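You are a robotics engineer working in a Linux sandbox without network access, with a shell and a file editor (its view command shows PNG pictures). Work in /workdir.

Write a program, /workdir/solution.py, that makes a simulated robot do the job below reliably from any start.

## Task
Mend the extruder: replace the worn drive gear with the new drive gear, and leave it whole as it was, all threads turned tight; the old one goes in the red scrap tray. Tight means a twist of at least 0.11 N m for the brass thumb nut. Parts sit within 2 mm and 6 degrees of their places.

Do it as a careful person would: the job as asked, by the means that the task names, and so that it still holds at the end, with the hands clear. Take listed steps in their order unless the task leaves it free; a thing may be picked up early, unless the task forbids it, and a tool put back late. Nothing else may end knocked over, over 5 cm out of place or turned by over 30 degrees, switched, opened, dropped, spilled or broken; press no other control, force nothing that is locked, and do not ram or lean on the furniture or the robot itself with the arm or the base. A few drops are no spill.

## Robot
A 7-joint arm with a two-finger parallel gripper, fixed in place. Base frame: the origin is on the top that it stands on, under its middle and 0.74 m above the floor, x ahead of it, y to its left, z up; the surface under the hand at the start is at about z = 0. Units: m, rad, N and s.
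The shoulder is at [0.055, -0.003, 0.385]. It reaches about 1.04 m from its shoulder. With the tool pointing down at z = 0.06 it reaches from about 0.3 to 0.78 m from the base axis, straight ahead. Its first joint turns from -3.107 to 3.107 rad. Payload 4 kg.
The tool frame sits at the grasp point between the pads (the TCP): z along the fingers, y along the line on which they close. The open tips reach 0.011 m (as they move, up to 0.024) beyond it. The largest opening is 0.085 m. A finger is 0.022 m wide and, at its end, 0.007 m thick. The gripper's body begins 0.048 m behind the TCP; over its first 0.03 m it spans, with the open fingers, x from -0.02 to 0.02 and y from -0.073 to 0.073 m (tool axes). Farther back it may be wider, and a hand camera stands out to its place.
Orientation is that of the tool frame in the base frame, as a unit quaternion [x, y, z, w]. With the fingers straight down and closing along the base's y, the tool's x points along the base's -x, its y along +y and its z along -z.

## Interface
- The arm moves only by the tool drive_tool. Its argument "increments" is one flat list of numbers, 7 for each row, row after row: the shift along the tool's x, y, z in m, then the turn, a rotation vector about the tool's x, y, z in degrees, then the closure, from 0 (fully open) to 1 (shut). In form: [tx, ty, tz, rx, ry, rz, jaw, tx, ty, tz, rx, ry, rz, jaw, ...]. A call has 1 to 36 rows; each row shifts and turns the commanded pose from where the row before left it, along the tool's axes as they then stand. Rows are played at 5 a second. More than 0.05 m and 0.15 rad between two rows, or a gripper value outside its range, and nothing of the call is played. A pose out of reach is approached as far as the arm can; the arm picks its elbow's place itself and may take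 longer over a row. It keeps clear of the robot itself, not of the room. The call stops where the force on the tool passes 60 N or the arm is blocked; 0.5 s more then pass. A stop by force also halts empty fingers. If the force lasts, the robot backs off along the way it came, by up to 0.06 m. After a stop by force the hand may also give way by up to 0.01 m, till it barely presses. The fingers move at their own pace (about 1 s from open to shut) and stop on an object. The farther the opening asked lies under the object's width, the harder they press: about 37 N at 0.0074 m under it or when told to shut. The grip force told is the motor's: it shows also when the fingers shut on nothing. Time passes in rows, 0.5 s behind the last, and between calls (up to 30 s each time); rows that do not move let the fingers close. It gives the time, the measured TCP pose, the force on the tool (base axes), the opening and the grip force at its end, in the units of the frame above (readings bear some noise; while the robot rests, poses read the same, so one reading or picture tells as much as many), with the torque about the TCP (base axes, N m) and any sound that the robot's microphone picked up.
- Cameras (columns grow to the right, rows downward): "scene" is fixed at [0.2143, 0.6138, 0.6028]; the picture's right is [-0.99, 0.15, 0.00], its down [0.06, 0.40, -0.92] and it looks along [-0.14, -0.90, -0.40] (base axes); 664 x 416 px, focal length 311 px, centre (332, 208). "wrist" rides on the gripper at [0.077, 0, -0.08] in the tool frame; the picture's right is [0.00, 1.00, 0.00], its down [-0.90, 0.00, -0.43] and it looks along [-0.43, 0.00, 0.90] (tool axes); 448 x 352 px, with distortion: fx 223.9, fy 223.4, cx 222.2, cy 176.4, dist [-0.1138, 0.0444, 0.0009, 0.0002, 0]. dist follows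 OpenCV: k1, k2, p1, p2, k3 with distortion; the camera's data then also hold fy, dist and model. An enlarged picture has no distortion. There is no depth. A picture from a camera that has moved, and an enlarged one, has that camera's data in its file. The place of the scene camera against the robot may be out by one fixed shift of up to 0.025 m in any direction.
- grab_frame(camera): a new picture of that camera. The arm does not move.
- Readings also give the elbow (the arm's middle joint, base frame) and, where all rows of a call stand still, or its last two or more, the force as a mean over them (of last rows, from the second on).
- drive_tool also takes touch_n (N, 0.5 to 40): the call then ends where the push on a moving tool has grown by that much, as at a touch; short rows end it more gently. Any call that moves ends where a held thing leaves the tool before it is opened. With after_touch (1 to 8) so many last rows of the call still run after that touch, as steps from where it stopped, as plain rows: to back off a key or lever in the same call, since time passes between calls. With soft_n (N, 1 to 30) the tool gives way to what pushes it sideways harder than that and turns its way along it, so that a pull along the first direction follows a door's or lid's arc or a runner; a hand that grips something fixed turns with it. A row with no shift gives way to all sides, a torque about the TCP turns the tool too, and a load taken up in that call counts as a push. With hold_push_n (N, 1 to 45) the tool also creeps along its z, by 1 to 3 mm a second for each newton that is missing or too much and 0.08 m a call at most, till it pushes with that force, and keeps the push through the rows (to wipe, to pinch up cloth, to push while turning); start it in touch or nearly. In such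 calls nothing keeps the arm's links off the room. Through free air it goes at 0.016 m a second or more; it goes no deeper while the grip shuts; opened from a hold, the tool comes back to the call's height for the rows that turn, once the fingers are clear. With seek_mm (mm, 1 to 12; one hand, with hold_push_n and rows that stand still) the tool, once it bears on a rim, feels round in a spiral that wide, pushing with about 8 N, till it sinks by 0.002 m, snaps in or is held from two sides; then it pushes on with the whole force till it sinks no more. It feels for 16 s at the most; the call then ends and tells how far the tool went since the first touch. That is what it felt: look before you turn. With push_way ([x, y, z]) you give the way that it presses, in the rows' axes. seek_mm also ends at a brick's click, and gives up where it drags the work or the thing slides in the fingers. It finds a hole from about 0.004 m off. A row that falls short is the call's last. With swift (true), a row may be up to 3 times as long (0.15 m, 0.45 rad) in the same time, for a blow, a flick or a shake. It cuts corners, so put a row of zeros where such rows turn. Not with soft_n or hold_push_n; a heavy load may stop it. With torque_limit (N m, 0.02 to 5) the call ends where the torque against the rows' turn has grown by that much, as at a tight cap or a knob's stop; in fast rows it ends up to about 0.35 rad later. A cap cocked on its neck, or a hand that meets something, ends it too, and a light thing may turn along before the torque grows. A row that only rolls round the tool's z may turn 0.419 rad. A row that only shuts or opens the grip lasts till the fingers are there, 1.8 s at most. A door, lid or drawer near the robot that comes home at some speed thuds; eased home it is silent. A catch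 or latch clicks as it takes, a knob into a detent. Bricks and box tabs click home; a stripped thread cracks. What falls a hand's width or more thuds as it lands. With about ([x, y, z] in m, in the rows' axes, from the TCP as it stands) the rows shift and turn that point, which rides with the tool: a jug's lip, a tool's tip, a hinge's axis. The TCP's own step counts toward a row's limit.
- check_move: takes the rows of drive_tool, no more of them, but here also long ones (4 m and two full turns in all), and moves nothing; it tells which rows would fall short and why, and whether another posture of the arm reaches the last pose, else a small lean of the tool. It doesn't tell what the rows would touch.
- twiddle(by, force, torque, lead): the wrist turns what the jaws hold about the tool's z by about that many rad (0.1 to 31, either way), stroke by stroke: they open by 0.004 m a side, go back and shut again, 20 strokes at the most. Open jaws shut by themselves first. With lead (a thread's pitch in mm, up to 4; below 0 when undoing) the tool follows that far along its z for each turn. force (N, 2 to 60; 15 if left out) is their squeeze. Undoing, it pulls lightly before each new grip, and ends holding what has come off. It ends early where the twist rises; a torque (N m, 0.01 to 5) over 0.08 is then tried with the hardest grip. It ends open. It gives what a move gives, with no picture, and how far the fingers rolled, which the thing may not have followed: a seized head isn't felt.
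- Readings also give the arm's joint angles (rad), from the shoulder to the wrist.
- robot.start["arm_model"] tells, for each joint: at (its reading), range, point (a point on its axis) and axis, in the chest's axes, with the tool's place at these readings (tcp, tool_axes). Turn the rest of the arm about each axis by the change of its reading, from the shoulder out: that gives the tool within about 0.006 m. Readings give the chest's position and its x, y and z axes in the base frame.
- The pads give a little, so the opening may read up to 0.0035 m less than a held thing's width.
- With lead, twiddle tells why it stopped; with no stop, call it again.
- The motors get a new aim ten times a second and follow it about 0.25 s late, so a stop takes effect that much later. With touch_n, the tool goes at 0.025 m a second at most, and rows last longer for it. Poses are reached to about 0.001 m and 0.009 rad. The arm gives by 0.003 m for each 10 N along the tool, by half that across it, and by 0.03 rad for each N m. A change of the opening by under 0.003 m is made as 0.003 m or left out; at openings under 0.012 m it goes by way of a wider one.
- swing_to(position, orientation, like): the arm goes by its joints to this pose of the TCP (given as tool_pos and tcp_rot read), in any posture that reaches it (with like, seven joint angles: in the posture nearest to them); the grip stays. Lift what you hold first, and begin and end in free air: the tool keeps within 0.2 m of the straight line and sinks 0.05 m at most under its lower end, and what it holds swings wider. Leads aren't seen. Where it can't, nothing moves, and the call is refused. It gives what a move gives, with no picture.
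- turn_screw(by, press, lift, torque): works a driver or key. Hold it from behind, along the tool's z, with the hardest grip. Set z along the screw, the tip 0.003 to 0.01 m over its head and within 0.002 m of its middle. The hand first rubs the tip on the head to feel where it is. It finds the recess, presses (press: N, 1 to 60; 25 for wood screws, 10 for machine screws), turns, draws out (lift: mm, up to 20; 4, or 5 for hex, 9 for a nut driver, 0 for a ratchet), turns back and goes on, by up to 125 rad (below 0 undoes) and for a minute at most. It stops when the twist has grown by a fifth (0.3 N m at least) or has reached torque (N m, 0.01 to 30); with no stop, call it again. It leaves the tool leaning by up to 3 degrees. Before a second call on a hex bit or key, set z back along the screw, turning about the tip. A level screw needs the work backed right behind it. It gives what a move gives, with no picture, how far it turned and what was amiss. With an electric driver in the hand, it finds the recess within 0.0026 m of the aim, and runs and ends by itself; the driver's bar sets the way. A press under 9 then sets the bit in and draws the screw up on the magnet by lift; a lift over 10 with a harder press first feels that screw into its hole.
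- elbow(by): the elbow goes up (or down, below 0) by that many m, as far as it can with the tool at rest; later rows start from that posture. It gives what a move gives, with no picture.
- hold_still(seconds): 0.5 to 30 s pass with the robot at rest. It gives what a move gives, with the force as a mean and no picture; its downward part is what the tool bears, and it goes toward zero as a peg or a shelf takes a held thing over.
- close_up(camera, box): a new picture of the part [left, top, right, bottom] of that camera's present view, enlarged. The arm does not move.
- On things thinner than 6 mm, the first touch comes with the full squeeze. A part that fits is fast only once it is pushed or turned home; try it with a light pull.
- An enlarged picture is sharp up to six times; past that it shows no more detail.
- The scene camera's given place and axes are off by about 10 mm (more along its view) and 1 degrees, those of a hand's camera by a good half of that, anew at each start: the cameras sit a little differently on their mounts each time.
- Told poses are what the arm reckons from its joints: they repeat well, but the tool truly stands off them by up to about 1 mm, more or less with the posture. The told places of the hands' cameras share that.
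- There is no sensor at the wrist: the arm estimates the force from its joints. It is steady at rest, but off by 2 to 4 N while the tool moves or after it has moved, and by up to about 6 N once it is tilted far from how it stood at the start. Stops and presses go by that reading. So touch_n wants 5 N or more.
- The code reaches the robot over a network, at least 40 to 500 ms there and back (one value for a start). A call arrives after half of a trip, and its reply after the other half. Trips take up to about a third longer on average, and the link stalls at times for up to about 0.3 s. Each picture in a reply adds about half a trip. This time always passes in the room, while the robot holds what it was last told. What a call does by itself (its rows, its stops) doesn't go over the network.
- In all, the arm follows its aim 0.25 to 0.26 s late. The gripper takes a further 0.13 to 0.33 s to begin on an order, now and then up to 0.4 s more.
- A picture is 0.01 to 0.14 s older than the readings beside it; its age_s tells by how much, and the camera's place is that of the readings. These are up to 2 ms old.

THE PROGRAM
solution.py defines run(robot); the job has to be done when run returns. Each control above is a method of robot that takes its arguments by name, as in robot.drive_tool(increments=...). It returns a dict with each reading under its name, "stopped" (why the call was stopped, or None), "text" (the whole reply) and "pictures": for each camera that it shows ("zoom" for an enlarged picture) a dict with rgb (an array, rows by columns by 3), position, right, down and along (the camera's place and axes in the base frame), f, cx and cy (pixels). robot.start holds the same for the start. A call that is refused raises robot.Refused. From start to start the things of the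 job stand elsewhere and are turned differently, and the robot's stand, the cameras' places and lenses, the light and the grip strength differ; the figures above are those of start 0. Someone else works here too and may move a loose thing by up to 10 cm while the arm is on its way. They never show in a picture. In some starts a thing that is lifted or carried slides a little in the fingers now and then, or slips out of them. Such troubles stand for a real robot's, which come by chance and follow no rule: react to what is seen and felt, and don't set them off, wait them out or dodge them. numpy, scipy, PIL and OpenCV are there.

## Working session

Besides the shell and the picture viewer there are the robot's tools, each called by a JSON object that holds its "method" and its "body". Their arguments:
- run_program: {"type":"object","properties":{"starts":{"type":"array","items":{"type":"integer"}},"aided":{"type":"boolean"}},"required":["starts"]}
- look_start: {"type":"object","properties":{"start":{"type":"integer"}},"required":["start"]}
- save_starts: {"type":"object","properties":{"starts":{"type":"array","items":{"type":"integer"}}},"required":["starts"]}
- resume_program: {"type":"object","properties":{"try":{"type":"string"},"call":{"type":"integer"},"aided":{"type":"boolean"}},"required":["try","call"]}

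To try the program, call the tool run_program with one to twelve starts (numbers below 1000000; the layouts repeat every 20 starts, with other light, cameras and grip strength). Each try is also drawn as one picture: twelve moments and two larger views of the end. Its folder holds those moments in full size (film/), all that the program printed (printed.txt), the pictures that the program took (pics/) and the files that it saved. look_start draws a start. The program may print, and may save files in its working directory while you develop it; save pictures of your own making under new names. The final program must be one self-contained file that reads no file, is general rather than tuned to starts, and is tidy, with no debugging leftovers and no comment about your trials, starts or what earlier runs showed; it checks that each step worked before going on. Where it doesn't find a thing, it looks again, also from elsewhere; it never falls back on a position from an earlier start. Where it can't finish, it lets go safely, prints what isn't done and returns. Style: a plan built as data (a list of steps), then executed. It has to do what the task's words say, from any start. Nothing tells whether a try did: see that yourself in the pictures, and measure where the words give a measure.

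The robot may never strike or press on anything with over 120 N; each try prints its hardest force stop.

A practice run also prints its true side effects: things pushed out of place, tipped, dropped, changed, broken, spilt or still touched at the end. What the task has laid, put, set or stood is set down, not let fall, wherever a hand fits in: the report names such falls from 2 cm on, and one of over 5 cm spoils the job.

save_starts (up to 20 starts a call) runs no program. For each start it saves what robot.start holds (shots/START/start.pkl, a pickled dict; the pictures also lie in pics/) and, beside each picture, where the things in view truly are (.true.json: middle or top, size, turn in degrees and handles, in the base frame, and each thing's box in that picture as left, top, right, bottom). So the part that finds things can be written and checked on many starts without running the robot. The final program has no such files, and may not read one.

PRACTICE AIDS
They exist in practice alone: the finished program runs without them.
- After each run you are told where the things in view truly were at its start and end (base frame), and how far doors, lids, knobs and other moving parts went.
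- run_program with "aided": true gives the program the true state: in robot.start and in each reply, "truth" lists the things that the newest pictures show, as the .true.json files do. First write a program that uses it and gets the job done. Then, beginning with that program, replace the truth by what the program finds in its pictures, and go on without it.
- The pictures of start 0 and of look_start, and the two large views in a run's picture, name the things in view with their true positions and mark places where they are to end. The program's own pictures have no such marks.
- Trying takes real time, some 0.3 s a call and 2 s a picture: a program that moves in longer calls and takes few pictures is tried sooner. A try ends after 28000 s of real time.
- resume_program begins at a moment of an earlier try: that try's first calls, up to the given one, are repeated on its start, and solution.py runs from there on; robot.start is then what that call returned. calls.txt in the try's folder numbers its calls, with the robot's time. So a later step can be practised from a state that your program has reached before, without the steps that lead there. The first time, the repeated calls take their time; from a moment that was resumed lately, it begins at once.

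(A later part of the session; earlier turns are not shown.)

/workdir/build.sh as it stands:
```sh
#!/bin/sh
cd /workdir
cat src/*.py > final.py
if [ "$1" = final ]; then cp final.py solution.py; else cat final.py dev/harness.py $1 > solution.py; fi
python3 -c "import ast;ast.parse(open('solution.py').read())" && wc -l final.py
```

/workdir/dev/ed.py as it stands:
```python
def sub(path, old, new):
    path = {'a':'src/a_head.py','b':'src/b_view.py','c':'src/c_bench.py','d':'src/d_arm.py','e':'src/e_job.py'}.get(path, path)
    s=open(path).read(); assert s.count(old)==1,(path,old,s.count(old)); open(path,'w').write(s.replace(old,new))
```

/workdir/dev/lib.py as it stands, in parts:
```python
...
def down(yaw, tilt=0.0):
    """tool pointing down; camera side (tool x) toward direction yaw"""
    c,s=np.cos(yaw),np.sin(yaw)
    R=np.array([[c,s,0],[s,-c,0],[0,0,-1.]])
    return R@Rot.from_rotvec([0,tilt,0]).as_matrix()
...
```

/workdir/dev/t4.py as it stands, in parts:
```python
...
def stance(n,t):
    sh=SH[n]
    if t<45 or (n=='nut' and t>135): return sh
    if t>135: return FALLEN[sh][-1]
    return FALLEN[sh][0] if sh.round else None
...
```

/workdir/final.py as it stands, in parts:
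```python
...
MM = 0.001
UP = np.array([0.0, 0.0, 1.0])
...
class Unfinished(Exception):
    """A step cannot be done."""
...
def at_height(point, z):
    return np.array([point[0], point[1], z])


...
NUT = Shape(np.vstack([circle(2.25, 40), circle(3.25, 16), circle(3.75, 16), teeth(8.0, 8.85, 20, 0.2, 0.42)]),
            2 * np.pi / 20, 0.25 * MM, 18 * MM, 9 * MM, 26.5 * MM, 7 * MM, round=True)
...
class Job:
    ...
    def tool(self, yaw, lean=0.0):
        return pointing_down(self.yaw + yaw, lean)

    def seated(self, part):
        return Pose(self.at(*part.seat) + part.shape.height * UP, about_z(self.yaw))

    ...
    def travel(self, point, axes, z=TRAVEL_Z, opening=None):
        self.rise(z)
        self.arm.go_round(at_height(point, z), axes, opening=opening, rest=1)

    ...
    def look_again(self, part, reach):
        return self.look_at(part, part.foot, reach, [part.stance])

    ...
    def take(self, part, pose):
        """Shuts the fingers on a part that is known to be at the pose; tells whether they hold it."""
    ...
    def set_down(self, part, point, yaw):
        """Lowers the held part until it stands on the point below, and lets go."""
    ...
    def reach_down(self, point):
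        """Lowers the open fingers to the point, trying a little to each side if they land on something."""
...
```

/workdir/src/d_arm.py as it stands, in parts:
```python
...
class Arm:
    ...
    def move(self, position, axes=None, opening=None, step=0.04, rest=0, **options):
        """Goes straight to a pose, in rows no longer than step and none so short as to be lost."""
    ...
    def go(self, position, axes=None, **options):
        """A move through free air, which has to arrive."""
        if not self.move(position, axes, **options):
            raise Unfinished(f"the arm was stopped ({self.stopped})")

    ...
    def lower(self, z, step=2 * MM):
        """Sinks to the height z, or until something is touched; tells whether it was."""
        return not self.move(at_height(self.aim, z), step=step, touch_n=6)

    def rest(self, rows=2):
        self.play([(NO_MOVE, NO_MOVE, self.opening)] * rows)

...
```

```bash
cd /workdir && cat > /tmp/p2.py <<'EOF'
from ed import sub
sub('e', '''        self.travel(spot, self.tool(yaw))
        self.set_down(part, spot, yaw)
        part.has_fallen = True
''', '''        by_its_ends = part.stance.length and abs(part.hold.axes[1, 0]) > 0.7
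        self.travel(spot, self.tool(yaw + np.pi / 2 if by_its_ends else yaw))
        self.set_down(part, spot, yaw + np.pi / 2 if by_its_ends else yaw)
        self.travel(spot, self.tool(yaw))
        part.has_fallen = True
''')
sub('e', '''        above = part.foot + offset + 0.025 * UP
        astray = part.place == "astray"  # it may lean on something, and then matches badly from close by
        if not arm.move(above, opening=opening, rest=1, **({"touch_n": 8} if astray else {})):
            return False
        if not self.look_again(part, 5 * MM) and not astray:
            return False
        goal = part.foot + offset
        arm.go(at_height(goal, arm.aim[2]))
        if arm.lower(goal[2], 4 * MM) and arm.position[2] > goal[2] + 0.45 * shape.height:
            return False
        arm.rest()
        if not self.look_again(part, 3 * MM) and not astray:
            return False
''', '''        astray = part.place == "astray"
        unsure = astray or shape.tips  # a part that leans or lies may match badly from close by
        if not arm.move(part.foot + offset + 0.025 * UP, opening=opening, rest=1, **({"touch_n": 8} if astray else {})):
            return False
        if not self.look_again(part, 5 * MM) and not unsure:
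            return False
        goal = part.foot + offset
        if not self.reach_down(goal, 3.5 * MM if astray else 0.8 * MM, 0.45 * shape.height):
            return False
        offset += at_height(arm.aim - goal, 0.0)
        arm.rest()
        if not self.look_again(part, 3 * MM) and not unsure:
            return False
''')
sub('e', '''    def reach_down(self, point):
        """Lowers the open fingers to the point, trying a little to each side if they land on something."""
        arm = self.arm
        above = arm.aim[2]
        for aside in (0.0, 0.8 * MM, -0.8 * MM, 1.6 * MM, -1.6 * MM):
            arm.go(at_height(point + aside * arm.aim_axes[:, 0], above))
            if not arm.lower(point[2], 3 * MM) or arm.position[2] < point[2] + 2 * MM:
                return
            arm.go(at_height(arm.aim, above))
        raise Unfinished("the fingers do not fit in")

''', '')
sub('e', '''    def reach_for(self, part, yaw, lean):''', '''    def reach_down(self, point, aside=0.8 * MM, slack=2 * MM):
        """Lowers the open fingers to the point, or steps aside if they land on something; tells whether they got down."""
        arm, above = self.arm, self.arm.aim[2]
        for steps in (0, 1, -1, 2, -2):
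            arm.go(at_height(point + steps * aside * arm.aim_axes[:, 0], above))
            if not arm.lower(point[2], 3 * MM) or arm.position[2] < point[2] + slack:
                return True
            arm.go(at_height(arm.aim, above))
        return False

    def reach_for(self, part, yaw, lean):''')
sub('e', '''        self.reach_down(seat + NUT.grip_z * UP)
''', '''        if not self.reach_down(seat + NUT.grip_z * UP):
            raise Unfinished(f"the fingers do not fit round the {nut.name}")
''')
sub('e', '''            self.reach_down(seat + shape.grip_z * UP)
            if not self.take(part, self.seated(part)):
''', '''            if not self.reach_down(seat + shape.grip_z * UP) or not self.take(part, self.seated(part)):
''')
EOF
PYTHONPATH=$PYTHONPATH:dev python3 /tmp/p2.py && ./build.sh
```

```text
1330 final.py
```

{"method": "run_program", "body": {"starts": [20,21,22,23,24,25,26,27,28,29,30,31], "aided": true}}

```text
start 20: the program ran to its end; ended at 860 s after 356 calls; force stops 0; side effects: none; picture: runs/019_start20/film.png
truly, at the start (base frame, m): new drive gear middle [0.348, -0.345, 0.007], turned 75.0 degrees; extruder heat sink middle [0.282, -0.43, 0.069], turned 90.0 degrees; extruder fan middle [0.282, -0.43, 0.079], turned 90.0 degrees; brass thumb nut middle [0.297, -0.446, 0.089], turned 90.0 degrees; brass thumb nut middle [0.266, -0.415, 0.089], turned 90.0 degrees; red scrap tray top [0.392, -0.57, 0.004], turned 90.0 degrees; leaflet middle [0.105, -0.35, 0.133], turned 91.0 degrees
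truly, at the end (base frame, m): extruder heat sink middle [0.282, -0.43, 0.069], turned 90.0 degrees; extruder fan middle [0.282, -0.43, 0.08], turned 90.0 degrees; brass thumb nut middle [0.297, -0.446, 0.089], turned -119.0 degrees; brass thumb nut middle [0.266, -0.415, 0.089], turned -142.0 degrees; worn drive gear middle [0.393, -0.571, 0.011], turned 90.0 degrees; red scrap tray top [0.392, -0.57, 0.004], turned 90.0 degrees; red scrap tray middle [0.392, -0.57, 0.01], turned 90.0 degrees; leaflet middle [0.105, -0.35, 0.133], turned 91.0 degrees; nozzle case middle [0.377, -0.725, 0.025], turned 90.0 degrees; nozzle wire case middle [0.442, -0.75, 0.031], turned 90.0 degrees
The extruder is mended.

start 21: the program ran to its end; ended at 786 s after 350 calls; force stops 0; side effects: none; picture: runs/019_start21/film.png
truly, at the start (base frame, m): new drive gear middle [0.171, 0.242, 0.007], turned -158.0 degrees; extruder heat sink middle [0.317, 0.15, 0.069], turned -135.0 degrees; extruder fan middle [0.317, 0.15, 0.079], turned -135.0 degrees; brass thumb nut middle [0.317, 0.172, 0.089], turned -135.0 degrees; brass thumb nut middle [0.317, 0.128, 0.089], turned -135.0 degrees; red scrap tray top [0.338, 0.327, 0.004], turned -135.0 degrees; leaflet middle [0.438, -0.102, 0.133], turned -142.0 degrees; red scrap tray middle [0.338, 0.327, 0.01], turned -135.0 degrees; nozzle case middle [0.458, 0.426, 0.025], turned -135.0 degrees
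truly, at the end (base frame, m): extruder heat sink middle [0.316, 0.15, 0.069], turned -135.0 degrees; extruder fan middle [0.317, 0.15, 0.08], turned -135.0 degrees; brass thumb nut middle [0.317, 0.172, 0.089], turned 13.0 degrees; brass thumb nut middle [0.317, 0.128, 0.089], turned 26.0 degrees; worn drive gear middle [0.338, 0.329, 0.011], turned -135.0 degrees; red scrap tray top [0.338, 0.327, 0.004], turned -135.0 degrees; red scrap tray middle [0.338, 0.327, 0.01], turned -135.0 degrees; nozzle case middle [0.458, 0.426, 0.025], turned -135.0 degrees; leaflet middle [0.438, -0.102, 0.133], turned -142.0 degrees; nozzle wire case middle [0.43, 0.489, 0.031], turned -135.0 degrees
The extruder is mended.

start 22: the program ran to its end; ended at 809 s after 412 calls; force stops 0; side effects: none; picture: runs/019_start22/film.png
truly, at the start (base frame, m): new drive gear middle [0.335, 0.059, 0.007], turned -150.0 degrees; extruder heat sink middle [0.33, -0.118, 0.069], turned -180.0 degrees; extruder fan middle [0.33, -0.118, 0.079], turned -180.0 degrees; brass thumb nut middle [0.346, -0.102, 0.089], turned -180.0 degrees; brass thumb nut middle [0.314, -0.134, 0.089], turned -180.0 degrees; red scrap tray top [0.47, -0.008, 0.004], turned -180.0 degrees; red scrap tray middle [0.47, -0.008, 0.01], turned -180.0 degrees; nozzle wire case middle [0.65, 0.042, 0.031], turned -180.0 degrees; nozzle case middle [0.625, -0.023, 0.025], turned -180.0 degrees; bed spray bottle middle [0.735, 0.017, 0.05], turned 180.0 degrees
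truly, at the end (base frame, m): extruder heat sink middle [0.33, -0.118, 0.069], turned 0.0 degrees; extruder fan middle [0.33, -0.118, 0.08], turned -180.0 degrees; brass thumb nut middle [0.346, -0.102, 0.089], turned -34.0 degrees; brass thumb nut middle [0.314, -0.134, 0.089], turned -20.0 degrees; worn drive gear middle [0.471, -0.008, 0.011], turned -180.0 degrees; red scrap tray top [0.47, -0.008, 0.004], turned 180.0 degrees; red scrap tray middle [0.47, -0.008, 0.01], turned 180.0 degrees; leaflet middle [0.225, -0.353, 0.133], turned 163.0 degrees; nozzle case middle [0.625, -0.023, 0.025], turned -180.0 degrees; nozzle wire case middle [0.65, 0.042, 0.031], turned -180.0 degrees
The extruder is mended.

start 23: the program ran to its end; ended at 793 s after 353 calls; force stops 0; side effects: none; picture: runs/019_start23/film.png
truly, at the start (base frame, m): new drive gear middle [0.388, 0.372, 0.007], turned -170.0 degrees; extruder heat sink middle [0.43, 0.282, 0.069], turned -180.0 degrees; extruder fan middle [0.43, 0.282, 0.079], turned -180.0 degrees; brass thumb nut middle [0.446, 0.298, 0.089], turned -180.0 degrees; brass thumb nut middle [0.414, 0.266, 0.089], turned -180.0 degrees; red scrap tray top [0.57, 0.392, 0.004], turned 180.0 degrees; red scrap tray middle [0.57, 0.392, 0.01], turned 180.0 degrees; leaflet middle [0.386, 0.056, 0.133], turned 172.0 degrees
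truly, at the end (base frame, m): extruder heat sink middle [0.43, 0.282, 0.069], turned 179.0 degrees; extruder fan middle [0.429, 0.282, 0.08], turned 180.0 degrees; brass thumb nut middle [0.446, 0.298, 0.089], turned -33.0 degrees; brass thumb nut middle [0.414, 0.266, 0.089], turned -23.0 degrees; worn drive gear middle [0.571, 0.391, 0.011], turned 180.0 degrees; red scrap tray top [0.57, 0.392, 0.004], turned 180.0 degrees; red scrap tray middle [0.57, 0.392, 0.01], turned 180.0 degrees; leaflet middle [0.386, 0.056, 0.133], turned 172.0 degrees; nozzle case middle [0.725, 0.377, 0.025], turned 180.0 degrees; nozzle wire case middle [0.75, 0.442, 0.031], turned 180.0 degrees
The extruder is mended.

start 24: the program ran to its end; ended at 785 s after 360 calls; force stops 0; side effects: none; picture: runs/019_start24/film.png
truly, at the start (base frame, m): new drive gear middle [0.353, 0.392, 0.007], turned 168.0 degrees; extruder heat sink middle [0.43, 0.282, 0.069], turned -180.0 degrees; extruder fan middle [0.43, 0.282, 0.079], turned -180.0 degrees; brass thumb nut middle [0.446, 0.298, 0.089], turned -180.0 degrees; brass thumb nut middle [0.414, 0.266, 0.089], turned -180.0 degrees; red scrap tray top [0.57, 0.392, 0.004], turned 180.0 degrees; leaflet middle [0.418, 0.014, 0.133], turned 169.0 degrees
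truly, at the end (base frame, m): extruder heat sink middle [0.43, 0.282, 0.069], turned 180.0 degrees; extruder fan middle [0.43, 0.282, 0.08], turned 180.0 degrees; brass thumb nut middle [0.446, 0.298, 0.089], turned -37.0 degrees; brass thumb nut middle [0.414, 0.266, 0.089], turned -63.0 degrees; worn drive gear middle [0.572, 0.392, 0.011], turned 180.0 degrees; red scrap tray top [0.571, 0.393, 0.004], turned -180.0 degrees; red scrap tray middle [0.571, 0.393, 0.01], turned -180.0 degrees; nozzle case middle [0.725, 0.377, 0.025], turned 180.0 degrees; leaflet middle [0.418, 0.014, 0.133], turned 169.0 degrees
The extruder is mended.

start 25: the program ran to its end; ended at 767 s after 347 calls; force stops 0; side effects: none; picture: runs/019_start25/film.png
truly, at the start (base frame, m): new drive gear middle [0.441, -0.345, 0.007], turned 89.0 degrees; extruder heat sink middle [0.332, -0.43, 0.069], turned 90.0 degrees; extruder fan middle [0.332, -0.43, 0.079], turned 90.0 degrees; brass thumb nut middle [0.347, -0.446, 0.089], turned 90.0 degrees; brass thumb nut middle [0.316, -0.415, 0.089], turned 90.0 degrees; red scrap tray top [0.442, -0.57, 0.004], turned 90.0 degrees; leaflet middle [0.147, -0.348, 0.133], turned 101.0 degrees; red scrap tray middle [0.442, -0.57, 0.01], turned 90.0 degrees
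truly, at the end (base frame, m): extruder heat sink middle [0.332, -0.43, 0.069], turned 90.0 degrees; extruder fan middle [0.332, -0.429, 0.08], turned 90.0 degrees; brass thumb nut middle [0.347, -0.446, 0.089], turned -125.0 degrees; brass thumb nut middle [0.316, -0.415, 0.089], turned -131.0 degrees; worn drive gear middle [0.442, -0.57, 0.011], turned 90.0 degrees; red scrap tray top [0.442, -0.571, 0.004], turned 90.0 degrees; red scrap tray middle [0.442, -0.571, 0.01], turned 90.0 degrees; leaflet middle [0.147, -0.348, 0.133], turned 101.0 degrees; nozzle case middle [0.427, -0.725, 0.025], turned 90.0 degrees; nozzle wire case middle [0.492, -0.75, 0.031], turned 90.0 degrees
The extruder is mended.

start 26: the program ran to its end; ended at 790 s after 339 calls; force stops 0; side effects: none; picture: runs/019_start26/film.png
truly, at the start (base frame, m): new drive gear middle [0.21, 0.219, 0.007], turned -100.0 degrees; extruder heat sink middle [0.317, 0.15, 0.069], turned -135.0 degrees; extruder fan middle [0.317, 0.15, 0.079], turned -135.0 degrees; brass thumb nut middle [0.317, 0.172, 0.089], turned -135.0 degrees; brass thumb nut middle [0.317, 0.128, 0.089], turned -135.0 degrees; red scrap tray top [0.338, 0.327, 0.004], turned -135.0 degrees; red scrap tray middle [0.338, 0.327, 0.01], turned -135.0 degrees; nozzle wire case middle [0.43, 0.489, 0.031], turned -135.0 degrees; nozzle case middle [0.458, 0.426, 0.025], turned -135.0 degrees; bed spray bottle middle [0.508, 0.532, 0.05], turned -135.0 degrees
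truly, at the end (base frame, m): extruder heat sink middle [0.317, 0.15, 0.069], turned -135.0 degrees; extruder fan middle [0.316, 0.15, 0.08], turned -135.0 degrees; brass thumb nut middle [0.317, 0.172, 0.089], turned 9.0 degrees; brass thumb nut middle [0.317, 0.128, 0.089], turned 46.0 degrees; worn drive gear middle [0.339, 0.328, 0.011], turned -135.0 degrees; red scrap tray top [0.338, 0.327, 0.004], turned -135.0 degrees; red scrap tray middle [0.338, 0.327, 0.01], turned -135.0 degrees; leaflet middle [0.362, -0.057, 0.133], turned -142.0 degrees; nozzle case middle [0.458, 0.426, 0.025], turned -135.0 degrees; nozzle wire case middle [0.43, 0.489, 0.031], turned -135.0 degrees
The extruder is mended.

start 27: the program ran to its end; ended at 991 s after 543 calls; force stops 1, the hardest at 60 N; side effects: none; picture: runs/019_start27/film.png
truly, at the start (base frame, m): new drive gear middle [0.35, 0.405, 0.007], turned 152.0 degrees; extruder heat sink middle [0.43, 0.282, 0.069], turned -180.0 degrees; extruder fan middle [0.43, 0.282, 0.079], turned -180.0 degrees; brass thumb nut middle [0.446, 0.298, 0.089], turned -180.0 degrees; brass thumb nut middle [0.414, 0.266, 0.089], turned -180.0 degrees; red scrap tray top [0.57, 0.392, 0.004], turned 180.0 degrees; red scrap tray middle [0.57, 0.392, 0.01], turned 180.0 degrees; leaflet middle [0.358, 0.076, 0.133], turned -173.0 degrees
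truly, at the end (base frame, m): extruder heat sink middle [0.43, 0.282, 0.069], turned 180.0 degrees; extruder fan middle [0.43, 0.282, 0.08], turned 90.0 degrees; brass thumb nut middle [0.446, 0.298, 0.089], turned -54.0 degrees; brass thumb nut middle [0.414, 0.266, 0.089], turned -36.0 degrees; worn drive gear middle [0.571, 0.392, 0.011], turned 180.0 degrees; red scrap tray top [0.57, 0.392, 0.004], turned -180.0 degrees; red scrap tray middle [0.57, 0.392, 0.01], turned -180.0 degrees; leaflet middle [0.358, 0.076, 0.133], turned -173.0 degrees; nozzle case middle [0.725, 0.377, 0.025], turned 180.0 degrees; nozzle wire case middle [0.75, 0.442, 0.031], turned 180.0 degrees
The extruder is mended.

start 28: the program ran to its end; ended at 802 s after 343 calls; force stops 0; side effects: none; picture: runs/019_start28/film.png
truly, at the start (base frame, m): new drive gear middle [0.443, -0.357, 0.007], turned 88.0 degrees; extruder heat sink middle [0.282, -0.43, 0.069], turned 90.0 degrees; extruder fan middle [0.282, -0.43, 0.079], turned 90.0 degrees; red scrap tray top [0.392, -0.57, 0.004], turned 90.0 degrees
truly, at the end (base frame, m): extruder heat sink middle [0.282, -0.43, 0.069], turned 90.0 degrees; extruder fan middle [0.282, -0.431, 0.08], turned 90.0 degrees; brass thumb nut middle [0.297, -0.446, 0.089], turned -121.0 degrees; brass thumb nut middle [0.266, -0.415, 0.089], turned -129.0 degrees; worn drive gear middle [0.392, -0.572, 0.011], turned 90.0 degrees; red scrap tray top [0.392, -0.57, 0.004], turned 90.0 degrees; red scrap tray middle [0.392, -0.57, 0.01], turned 90.0 degrees; leaflet middle [0.122, -0.382, 0.133], turned 88.0 degrees; nozzle case middle [0.377, -0.725, 0.025], turned 90.0 degrees; nozzle wire case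 middle [0.442, -0.75, 0.031], turned 90.0 degrees
The extruder is mended.

start 29: the program ran to its end; ended at 804 s after 385 calls; force stops 0; side effects: none; picture: runs/019_start29/film.png
truly, at the start (base frame, m): new drive gear middle [0.261, 0.24, 0.007], turned -156.0 degrees; extruder heat sink middle [0.317, 0.15, 0.069], turned -135.0 degrees; extruder fan middle [0.317, 0.15, 0.079], turned -135.0 degrees; brass thumb nut middle [0.317, 0.172, 0.089], turned -135.0 degrees; brass thumb nut middle [0.317, 0.128, 0.089], turned -135.0 degrees; red scrap tray top [0.338, 0.327, 0.004], turned -135.0 degrees; red scrap tray middle [0.338, 0.327, 0.01], turned -135.0 degrees; nozzle case middle [0.458, 0.426, 0.025], turned -135.0 degrees; nozzle wire case middle [0.43, 0.489, 0.031], turned -135.0 degrees; bed spray bottle middle [0.508, 0.532, 0.05], turned -135.0 degrees
truly, at the end (base frame, m): extruder heat sink middle [0.317, 0.149, 0.069], turned -135.0 degrees; extruder fan middle [0.317, 0.149, 0.08], turned -135.0 degrees; brass thumb nut middle [0.317, 0.172, 0.089], turned 26.0 degrees; brass thumb nut middle [0.317, 0.128, 0.089], turned 0.0 degrees; worn drive gear middle [0.338, 0.328, 0.011], turned -135.0 degrees; red scrap tray top [0.338, 0.327, 0.004], turned -135.0 degrees; red scrap tray middle [0.338, 0.327, 0.01], turned -135.0 degrees; leaflet middle [0.382, -0.032, 0.133], turned -128.0 degrees; nozzle case middle [0.458, 0.426, 0.025], turned -135.0 degrees; nozzle wire case middle [0.43, 0.489, 0.031], turned -135.0 degrees
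The extruder is mended.

start 30: the program ran to its end; ended at 797 s after 343 calls; force stops 0; side effects: none; picture: runs/019_start30/film.png
truly, at the start (base frame, m): new drive gear middle [0.448, 0.384, 0.007], turned 173.0 degrees; extruder heat sink middle [0.43, 0.282, 0.069], turned -180.0 degrees; extruder fan middle [0.43, 0.282, 0.079], turned -180.0 degrees; brass thumb nut middle [0.446, 0.298, 0.089], turned -180.0 degrees; brass thumb nut middle [0.414, 0.266, 0.089], turned -180.0 degrees; red scrap tray top [0.57, 0.392, 0.004], turned 180.0 degrees
truly, at the end (base frame, m): extruder heat sink middle [0.43, 0.283, 0.069], turned 180.0 degrees; extruder fan middle [0.43, 0.283, 0.08], turned 180.0 degrees; brass thumb nut middle [0.446, 0.298, 0.089], turned -51.0 degrees; brass thumb nut middle [0.414, 0.266, 0.089], turned -26.0 degrees; worn drive gear middle [0.572, 0.392, 0.011], turned -180.0 degrees; red scrap tray top [0.57, 0.392, 0.004], turned -180.0 degrees; red scrap tray middle [0.57, 0.392, 0.01], turned -180.0 degrees; leaflet middle [0.41, 0.083, 0.133], turned -173.0 degrees; nozzle case middle [0.725, 0.377, 0.025], turned 180.0 degrees; nozzle wire case middle [0.75, 0.442, 0.031], turned 180.0 degrees
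The extruder is mended.

start 31: the program ran to its end; ended at 802 s after 377 calls; force stops 0; side effects: none; picture: runs/019_start31/film.png
truly, at the start (base frame, m): new drive gear middle [0.275, 0.201, 0.007], turned -154.0 degrees; extruder heat sink middle [0.317, 0.15, 0.069], turned -135.0 degrees; extruder fan middle [0.317, 0.15, 0.079], turned -135.0 degrees; brass thumb nut middle [0.317, 0.172, 0.089], turned -135.0 degrees; brass thumb nut middle [0.317, 0.128, 0.089], turned -135.0 degrees; red scrap tray top [0.338, 0.327, 0.004], turned -135.0 degrees; leaflet middle [0.409, -0.057, 0.133], turned -115.0 degrees
truly, at the end (base frame, m): extruder heat sink middle [0.317, 0.149, 0.069], turned -135.0 degrees; extruder fan middle [0.317, 0.15, 0.08], turned 135.0 degrees; brass thumb nut middle [0.317, 0.172, 0.089], turned 0.0 degrees; brass thumb nut middle [0.317, 0.128, 0.089], turned 15.0 degrees; worn drive gear middle [0.338, 0.328, 0.011], turned -135.0 degrees; red scrap tray top [0.338, 0.327, 0.004], turned -135.0 degrees; red scrap tray middle [0.338, 0.327, 0.01], turned -135.0 degrees; leaflet middle [0.409, -0.057, 0.133], turned -115.0 degrees
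The extruder is mended.
```

```bash
cd /workdir; for s in 20 21 22 23 24 25 26 27 28 29 30 31; do echo "== $s: $(grep -E '> recover' runs/019_start$s/log.txt | tr -s ' ' | tr '\n' ';')"; done; for s in 22 27 31; do echo "=== $s"; grep -E "left the tool|passed its limit|> recover|> tip_over|heard" runs/019_start$s/log.txt | tr -s ' ' | cut -c1-250; done
```

```text
== 20: 
== 21: 
== 22:  201 382.7 > recover(heat sink);
== 23: 
== 24: 
== 25: 
== 26: 
== 27:  107 272.4 > recover(fan); 352 635.6 > recover(front nut);
== 28: 
== 29: 
== 30: 
== 31:  107 276.0 > recover(fan);
=== 22
 200 381.4 ~drive 6 p=[ 24.7 -166.9 99.4] y=271.1 F=[1.6, 0.0, -0.1] Tz=0.02 w=0.0 g=31.6 j3=0.01 ['stopped in row 4: the held thing left the tool; the commanded pose is now the measured one']
 201 382.7 > recover(heat sink)
=== 27
 106 271.0 ~drive 7 p=[108. -60.5 139.9] y=225.0 F=[-0.7, -0.6, -1.1] Tz=-0.15 w=25.2 g=1.2 j3=-0.00 ['heard: thud', 'stopped in row 7: the held thing left the tool; the commanded pose is now the measured one']
 107 272.4 > recover(fan)
 231 421.0 ~drive 2 p=[ 38.8 -80. 34.9] y=301.8 F=[-2.7, -0.9, 4.1] Tz=-0.17 w=0.0 g=0.0 j3=-0.23 ['stops so far: 1, the hardest at 60 N', 'stopped in row 1: the force on the tool passed its limit at 60 N (the readings are from after the stop); the c
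 351 634.3 ~drive 5 p=[ -3.1 -54.5 139.3] y=191.9 F=[-1.7, 2.2, -0.9] Tz=0.11 w=0.0 g=29.2 j3=0.16 ['heard: thud', 'stops so far: 1, the hardest at 60 N', 'stopped in row 3: the held thing left the tool; the commanded pose is now the measured one']
 352 635.6 > recover(front nut)
 446 734.0 > tip_over(NUT, [ -0. -90. 0.], 3.316, 0.0045, 0.009)
 455 752.7 > tip_over(NUT, [ -0. -90. 0.], 3.316, 0.009, 0.0045)
=== 31
 106 274.6 ~drive 7 p=[-106.6 -21.1 140.1] y=224.9 F=[-1.7, 1.1, -1.4] Tz=-0.17 w=25.2 g=0.8 j3=-0.42 ['heard: thud', 'stopped in row 7: the held thing left the tool; the commanded pose is now the measured one']
 107 276.0 > recover(fan)
```

```bash
cd /workdir && awk '$1>=100 && $1<=250' runs/019_start27/log.txt | grep -v -E "stand_back|~swing|in_reach|> find|= find|search|= look_at.*False" | cut -c1-185 | tr -s ' ' | sed -n '1,140p'
```

```text
 100 262.6 ~drive 1 p=[ 0.2 0.3 114.9] y=180.0 F=[-1.2, -2.3, -0.6] Tz=0.09 w=52.0 g=0.1 j3=0.18 
 101 264.3 ~drive 6 ['touch_n'] p=[ 0.8 0. 98.3] y=180.0 F=[-2.7, 0.4, 0.8] Tz=-0.03 w=52.0 g=0.1 j3=0.17 
 101 264.3 = reach_down -> True 
 102 266.2 ~drive 2 p=[ 0.4 0.4 98.5] y=180.1 F=[-3.3, 0.1, 1.0] Tz=0.05 w=40.0 g=36.0 j3=0.17 
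 103 266.2 = take(fan, <[ 0. 0. 84.] 0.0 s0.00>) -> True 
 103 266.2 hold [ 0.3 0.1 14.5] lean 0.0 <[ 0.1 0.5 84. ] 0.2 s0.00> true fan [-0.1 0.2 85. ] yaw -0 tilt 0
 104 268.2 ~drive 6 p=[ -0.2 0.6 124.5] y=180.0 F=[-0.8, 1.4, -0.5] Tz=-0.23 w=40.0 g=35.8 j3=0.19 
 105 268.9 ~drive 1 p=[ -0.2 0.2 139.6] y=180.1 F=[-2.1, -0.1, -1.3] Tz=-0.06 w=40.0 g=36.3 j3=0.20 
 105 268.9 > park(fan, ([108. -60. 0.],3.927))
 106 271.0 ~drive 7 p=[108. -60.5 139.9] y=225.0 F=[-0.7, -0.6, -1.1] Tz=-0.15 w=25.2 g=1.2 j3=-0.00 ['heard: thud', 'stopped in row 7: the held thing left the tool; the commanded
 107 272.4 ~drive 4 p=[108. -60.4 139.6] y=224.9 F=[-0.7, -0.6, -1.1] Tz=-0.16 w=0.0 g=29.8 j3=-0.00 
 107 272.4 ! park Slipped()
 107 272.4 ! take_off Slipped()
 107 272.4 > recover(fan)
 107 272.4 > is_seated(fan)
 108 274.3 ~drive 7 p=[ 0.2 0.4 139.5] y=179.7 F=[-2.7, 0.2, 1.4] Tz=-0.05 w=59.6 g=0.1 j3=0.20 
 109 274.3 = on_seat(fan, 0.002) -> None 
 110 277.2 ~drive 10 p=[ 0.4 -0.1 139.6] y=248.8 F=[-1.6, 0.0, -0.4] Tz=-0.06 w=59.6 g=0.0 j3=-0.14 
 111 277.2 = on_seat(fan, 0.002) -> None 
 111 277.2 = is_seated -> False 
 111 277.2 > pick_up(fan)
 112 279.1 ~drive 5 p=[ 0.5 -90.1 219.8] y=214.9 F=[-1.3, -0.8, 0.5] Tz=-0.1 w=85.3 g=0.0 j3=0.01 
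 114 279.9 frame new(80,-123,14) sink(0,0,75) fan(121,-62,10) nut(18,-109,9) nut(-37,-102,9) tray(-140,-110,20)
 114 279.9 = suspects(fan, .) -> ([116.9 -63.2 0. ],[22.5 54.8 0. ],[-2. 1.1 84. ],[ 5. 16.4 60. ],[122.8 -61.2 0. ],[ 229. -120.2 0. ]) 
 116 279.9 = look_at(fan, [116.9 -63.2 0. ], 0.017, (FAN,FAN_INVERTED)) -> True 
 116 279.9 now FAN <[120.5 -61.8 10. ] 136.6 s1.40> true fan [120.9 -61.8 10. ] yaw 46 tilt 0
 117 279.9 = best_grasp(fan, ., ()) -> (5.526,0) 
 117 279.9 > reach_for(fan, 5.526, 0)
 118 285.5 ~drive 14 p=[121. -62.1 139.3] y=316.8 F=[-0.1, 0.7, 1.5] Tz=-0.02 w=62.4 g=0.1 j3=-0.37 
 119 285.5 = look_at(fan, [120.5 -61.8 0. ], 0.012, (FAN)) -> True 
 119 285.5 now FAN <[121.1 -62.1 10. ] 136.5 s1.47> true fan [120.9 -61.8 10. ] yaw 46 tilt 0
 120 290.4 ~drive 4 ['touch_n'] p=[121.7 -61.7 49.2] y=316.7 F=[-1.5, -1.3, 0.5] Tz=-0.01 w=56.4 g=0.0 j3=-0.24 
 121 290.4 = look_at(fan, [121.1 -62.1 0. ], 0.005, (FAN)) -> True 
 121 290.4 now FAN <[121.4 -62.3 10. ] 136.5 s1.54> true fan [120.9 -61.8 10. ] yaw 46 tilt 0
 121 290.4 > reach_down([121.4 -62.3 25. ], 0.0035, 0.0045)
 122 291.4 ~drive 1 p=[121.5 -61.7 49.4] y=316.7 F=[-1.5, -1.4, 0.5] Tz=-0.01 w=56.4 g=0.0 j3=-0.24 
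 123 293.8 ~drive 9 ['touch_n'] p=[121.1 -62.5 23.8] y=316.7 F=[-1.5, -0.9, -0.4] Tz=-0.08 w=56.4 g=0.1 j3=-0.20 
 123 293.8 = reach_down -> True 
 124 294.7 ~drive 2 p=[121.4 -62.3 23.8] y=316.7 F=[-1.4, -0.7, -0.2] Tz=-0.08 w=56.4 g=0.1 j3=-0.20 
 125 294.7 = look_at(fan, [121.4 -62.3 -0. ], 0.003, (FAN)) -> True 
 125 294.7 now FAN <[121.4 -62.6 10. ] 136.5 s1.51> true fan [120.9 -61.8 10. ] yaw 46 tilt 0
 125 294.7 = reach_for -> True 
 126 296.6 ~drive 2 p=[121.3 -62.4 23.9] y=316.7 F=[-1.3, -0.8, 0.2] Tz=-0.08 w=40.0 g=36.9 j3=-0.20 
 127 296.6 = take(fan, <[121.4 -62.6 10. ] 136.5 s1.51>) -> True 
 127 296.6 hold [ 0.4 0.3 13.9] lean -0.2 <[121.4 -62.8 10. ] 136.7 s0.00> true fan [120.9 -61.8 10. ] yaw 47 tilt 0
 127 296.6 hold [ 0.4 0.3 13.9] lean -0.2 <[121.4 -62.8 10. ] 136.7 s0.00> true fan [120.9 -61.8 10. ] yaw 47 tilt 0
 127 296.6 > park(fan)
 128 298.6 ~drive 6 p=[121.4 -62.2 139.5] y=316.7 F=[-0.4, -0.3, 0.0] Tz=-0.04 w=40.0 g=37.0 j3=-0.36 
 129 301.8 ~drive 13 p=[ 0.4 -89.6 219.4] y=215.0 F=[-3.5, -0.6, -0.8] Tz=0.01 w=40.0 g=36.8 j3=0.06 
 131 302.5 frame new(80,-123,14) sink(0,0,75) fan(1,-90,206) nut(18,-109,9) nut(-37,-102,9) tray(-140,-110,20)
 132 302.5 = free_spot(fan, .) -> ([-108. -18. 0.],3.927) 
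 133 304.4 ~drive 5 p=[-107.7 -17.5 139.1] y=224.9 F=[-1.2, 0.9, -2.2] Tz=-0.09 w=40.0 g=37.0 j3=-0.00 
 134 304.4 frame new(80,-123,14) sink(0,0,75) fan(-108,-18,125) nut(18,-109,9) nut(-37,-102,9) tray(-140,-110,20)
 134 304.4 > set_down(fan, [-108. -18. 0.], 3.927)
 135 306.1 ~drive 5 p=[-106.9 -18.1 37.6] y=224.9 F=[-2.3, -0.8, 0.7] Tz=-0.06 w=40.0 g=36.9 j3=-0.00 
 136 308.8 ~drive 13 ['touch_n'] p=[-108. -18.7 24.1] y=224.9 F=[-2.1, 0.5, 1.5] Tz=0.02 w=40.0 g=37.3 j3=-0.01 ['stopped in row 10: the force on the tool changed by as much ']
 137 310.1 ~drive 2 p=[-107.6 -17.6 23.8] y=224.9 F=[-1.6, 0.6, 1.1] Tz=0.04 w=52.0 g=0.1 j3=-0.01 
 138 311.9 ~drive 6 p=[-106.6 -17.9 139.9] y=224.9 F=[-1.9, 0.0, -0.7] Tz=-0.02 w=52.0 g=0.0 j3=-0.01 
 138 311.9 > stand_up(fan)
 139 313.2 ~drive 4 p=[ 0. -89.6 220. ] y=215.0 F=[-2.3, -0.9, 0.1] Tz=-0.01 w=85.3 g=0.0 j3=0.04 
 141 314.0 frame new(80,-123,14) sink(0,0,75) fan(-107,-18,10) nut(18,-109,9) nut(-37,-102,9) tray(-140,-110,20)
 141 314.0 = suspects(fan, .) -> ([-108. -18. 0.],[-105.3 -19.9 0. ],[ 236.9 -126.1 0. ],[109.1 -57.3 0. ],[293.9 -16. 0. ],[-109.2 -14. 0. ],[ 227.1 -120.2 
 143 314.0 = look_at(fan, [-108. -18. 0.], 0.017, (FAN,FAN_INVERTED)) -> True 
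 143 314.0 now FAN <[-107.4 -18. 10. ] 45.0 s1.27> true fan [-107.1 -17.8 10. ] yaw -45 tilt 0
 143 314.0 > take_off(fan)
 143 314.0 > take_off(heat sink)
 144 316.9 ~drive 1 p=[ 0.1 -90. 219.9] y=215.2 F=[-2.4, -1.3, -0.4] Tz=-0.02 w=85.3 g=0.1 j3=0.07 
 146 317.7 frame new(80,-123,14) sink(0,0,75) fan(-107,-18,10) nut(18,-109,9) nut(-37,-102,9) tray(-140,-110,20)
 147 317.7 = free_spot(heat sink, .) -> ([108. -60. 0.],3.927) 
 147 317.7 > lift_off(heat sink)
 148 319.7 ~drive 6 p=[ 0.4 0.5 139.9] y=179.8 F=[-1.8, -0.4, 1.1] Tz=-0.16 w=52.4 g=0.0 j3=0.20 
 149 320.8 ~drive 3 p=[ 0.4 0.2 104.3] y=179.9 F=[-4.1, 0.8, 0.8] Tz=-0.16 w=52.4 g=0.2 j3=0.18 
 149 320.8 > reach_down([ 0. 0. 88.5])
 150 321.6 ~drive 1 p=[ 0.3 0.1 104.6] y=179.9 F=[-4.0, 0.9, 0.8] Tz=-0.17 w=52.4 g=0.2 j3=0.18 
 151 323.3 ~drive 6 ['touch_n'] p=[-0.5 0.1 88.2] y=179.9 F=[-1.5, 0.4, 1.2] Tz=-0.25 w=52.4 g=0.1 j3=0.17 
 151 323.3 = reach_down -> True 
 152 324.9 ~drive 2 p=[-0.1 0.1 88.1] y=179.9 F=[-0.8, -0.6, 0.4] Tz=-0.24 w=40.0 g=37.1 j3=0.17 
 153 324.9 = take(heat sink, <[ 0. 0. 75.] 0.0 s0.00>) -> True 
 153 324.9 hold [ 1.1 0. 13.1] lean -0.0 <[-1.2 0.1 75. ] 0.3 s0.00> true sink [-0.1 0.2 75. ] yaw -0 tilt 0
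 154 327.3 ~drive 8 p=[ 0.5 0.3 123.5] y=179.9 F=[-1.7, -0.4, -2.3] Tz=-0.07 w=40.0 g=36.9 j3=0.19 
 155 328.0 ~drive 1 p=[ 0.2 0. 139.8] y=179.9 F=[-1.9, 1.5, -2.5] Tz=-0.12 w=40.0 g=36.8 j3=0.20 
 155 328.0 > park(heat sink, ([108. -60. 0.],3.927))
 156 330.0 ~drive 7 p=[108. -59.8 138.9] y=224.8 F=[-0.6, -0.5, -0.3] Tz=-0.03 w=40.0 g=36.7 j3=-0.00 
 157 330.0 frame new(80,-123,14) sink(108,-60,126) fan(-107,-18,10) nut(18,-109,9) nut(-37,-102,9) worn(0,0,62) tray(-140,-110,20)
 157 330.0 > set_down(heat sink, [108. -60. 0.], 3.927)
 158 331.8 ~drive 5 p=[108.6 -58.8 36.4] y=224.7 F=[-2.1, 0.0, 0.3] Tz=-0.07 w=40.0 g=37.2 j3=-0.00 
 159 334.2 ~drive 13 ['touch_n'] p=[108.8 -58.6 24.8] y=224.7 F=[-2.1, 0.0, 1.3] Tz=-0.31 w=40.0 g=36.5 j3=-0.00 ['stopped in row 9: the force on the tool changed by as much a']
 160 335.5 ~drive 2 p=[108.8 -58.6 24.8] y=225.2 F=[-1.5, -0.4, 0.9] Tz=-0.31 w=52.0 g=0.0 j3=-0.01 
 161 337.3 ~drive 6 p=[108.8 -58.9 140.2] y=225.2 F=[-2.0, -0.2, -1.0] Tz=-0.18 w=52.0 g=0.1 j3=-0.01 
 161 337.3 > scrap(worn gear)
 162 338.6 ~drive 4 p=[ -0.3 -89.9 219.3] y=215.0 F=[-2.2, -1.7, 0.3] Tz=-0.05 w=84.8 g=0.1 j3=0.03 
 164 339.5 frame new(80,-123,14) sink(109,-59,11) fan(-107,-18,10) nut(18,-109,9) nut(-37,-102,9) worn(0,0,62) tray(-140,-110,20)
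 164 339.5 > lift_off(worn gear)
 165 341.4 ~drive 6 p=[ 0. 0.3 140.1] y=180.0 F=[-3.5, -1.1, 1.0] Tz=-0.09 w=18.0 g=0.1 j3=0.20 
 166 342.7 ~drive 4 p=[ 0.5 0.3 93.4] y=180.1 F=[-2.4, 0.0, -0.3] Tz=-0.24 w=18.0 g=0.1 j3=0.17 
 166 342.7 > reach_down([ 0. 0. 78.])
 167 343.5 ~drive 1 p=[ 0.3 0.2 93.8] y=180.1 F=[-2.4, -0.1, -0.3] Tz=-0.24 w=18.0 g=0.0 j3=0.17 
 168 345.2 ~drive 6 ['touch_n'] p=[ 0.2 0.7 77.2] y=180.1 F=[-1.7, -0.6, 0.8] Tz=-0.07 w=18.0 g=0.1 j3=0.15 
 168 345.2 = reach_down -> True 
 169 346.8 ~drive 2 p=[ 0. 0.3 78.3] y=180.1 F=[-1.8, 0.0, 0.1] Tz=-0.1 w=13.2 g=36.7 j3=0.15 
 170 346.8 = take(worn gear, <[ 0. 0. 62.] 0.0 s0.00>) -> True 
 170 346.8 hold [ 0.5 0.2 16.3] lean 0.0 <[-0.4 0.5 62. ] 0.0 s0.00> true worn [-0.1 0.2 62. ] yaw -0 tilt 0
 171 348.4 ~drive 4 p=[ 0.4 0.5 94.4] y=180.1 F=[-1.7, 0.0, -2.0] Tz=-0.14 w=13.2 g=36.9 j3=0.17 
 172 349.6 ~drive 3 p=[ -0.3 0.1 140.2] y=180.1 F=[-1.7, 1.1, -0.9] Tz=-0.14 w=13.2 g=37.1 j3=0.19 
 173 351.3 ~drive 6 p=[-138.9 -109.6 139.5] y=180.1 F=[-2.1, 0.3, -1.4] Tz=-0.11 w=13.2 g=36.9 j3=0.21 
 174 351.3 frame new(80,-123,14) sink(109,-59,11) fan(-107,-18,10) nut(18,-109,9) nut(-37,-102,9) worn(-139,-110,123) tray(-140,-110,20)
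 174 351.3 > set_down(worn gear, [-142. -110. 4.], 3.142)
 175 352.8 ~drive 4 p=[-141.1 -109.9 47.7] y=180.1 F=[-1.4, -0.4, 0.7] Tz=-0.11 w=13.2 g=36.8 j3=0.19 
 176 355.5 ~drive 13 ['touch_n'] p=[-142.1 -110.4 34.3] y=180.1 F=[-1.7, -1.0, 0.8] Tz=-0.08 w=13.2 g=36.7 j3=0.21 ['stopped in row 11: the force on the tool changed by as much ']
 177 356.8 ~drive 2 p=[-141.3 -109.7 34.5] y=180.1 F=[-1.1, -0.1, 0.4] Tz=-0.06 w=18.4 g=0.0 j3=0.21 
 178 358.6 ~drive 6 p=[-141. -109.4 139.6] y=180.1 F=[-1.9, 0.6, -1.1] Tz=-0.05 w=18.4 g=0.0 j3=0.23 
 179 358.6 = look_at(worn gear, [-142. -110. 4.], 0.012, (GEAR)) -> True 
 179 358.6 now GEAR <[-141.6 -109.7 18. ] 0.0 s1.32> true worn [-141.1 -109.8 18. ] yaw -0 tilt 0
 179 358.6 > put_on(new gear)
 179 358.6 > pick_up(new gear)
 180 360.8 ~drive 5 p=[ 1. -89.8 219.5] y=215.2 F=[0.2, -0.2, 0.3] Tz=-0.15 w=85.3 g=0.2 j3=0.08 
 182 361.6 frame new(80,-123,14) sink(109,-59,11) fan(-107,-18,10) nut(18,-109,9) nut(-37,-102,9) worn(-141,-110,18) tray(-140,-110,20)
 182 361.6 = suspects(new gear, .) -> ([ 79.3 -122.8 0. ],[-140.2 -108.6 0. ],[12.2 22.3 0. ],[ 76.6 -124.2 0. ],[-110.9 82.8 0. ]) 
 183 361.6 = look_at(new gear, [ 79.3 -122.8 0. ], 0.01172, (GEAR)) -> True 
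 183 361.6 now GEAR <[ 79.2 -122.7 14. ] 180.0 s1.15> true new [ 79.9 -122.8 14. ] yaw -28 tilt 0
 184 361.6 = best_grasp(new gear, ., ()) -> (3.665,0) 
 184 361.6 > reach_for(new gear, 3.665, 0)
 185 363.9 ~drive 4 p=[ 79.1 -122.4 139.8] y=209.8 F=[-1.2, -0.7, -0.5] Tz=-0.01 w=28.4 g=0.0 j3=0.09 
 186 363.9 = look_at(new gear, [ 79.2 -122.7 0. ], 0.012, (GEAR)) -> True 
 186 363.9 now GEAR <[ 79.2 -122.8 14. ] 180.0 s1.23> true new [ 79.9 -122.8 14. ] yaw -28 tilt 0
 187 365.9 ~drive 4 p=[ 79. -122.7 54.7] y=209.8 F=[-1.3, 0.1, 1.3] Tz=0.13 w=22.4 g=0.1 j3=0.07 
 188 365.9 = look_at(new gear, [ 79.2 -122.8 0. ], 0.005, (GEAR)) -> True 
 188 365.9 now GEAR <[ 79.3 -123.1 14. ] 180.0 s1.34> true new [ 79.9 -122.8 14. ] yaw -28 tilt 0
 188 365.9 > reach_down([ 79.3 -123.1 30. ], 0.0008, 0.0063)
 189 366.9 ~drive 1 p=[ 79. -122.8 55.1] y=209.8 F=[-1.4, 0.1, 1.2] Tz=0.13 w=22.4 g=0.1 j3=0.07 
 190 369.3 ~drive 9 ['touch_n'] p=[ 78.7 -123.1 29.6] y=209.8 F=[-2.4, -1.3, 1.9] Tz=-0.14 w=22.4 g=0.1 j3=0.06 
 190 369.3 = reach_down -> True 
 191 370.2 ~drive 2 p=[ 78.7 -123.1 29.8] y=209.8 F=[-2.3, -1.3, 1.9] Tz=-0.14 w=22.4 g=0.1 j3=0.06 
 192 370.2 = look_at(new gear, [ 79.3 -123.1 0. ], 0.003, (GEAR)) -> True 
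 192 370.2 now GEAR <[ 79.3 -122.8 14. ] 180.0 s1.35> true new [ 79.9 -122.8 14. ] yaw -28 tilt 0
 193 371.3 ~drive 1 p=[ 80.2 -123. 29.6] y=209.8 F=[-2.1, -0.6, 1.5] Tz=-0.14 w=22.4 g=0.1 j3=0.06 
 193 371.3 = reach_for -> True 
 194 372.8 ~drive 2 p=[ 79.8 -122.9 29.7] y=209.8 F=[-2.1, -0.5, 1.7] Tz=-0.11 w=14.0 g=36.7 j3=0.06 
 195 372.8 = take(new gear, <[ 79.3 -122.8 14. ] 180.0 s1.35>) -> True 
 195 372.8 hold [ 0.2 0. 15.7] lean 0.0 <[ 79.7 -122.9 14. ] 180.0 s0.00> true new [ 79.9 -122.8 14. ] yaw -28 tilt 0
```

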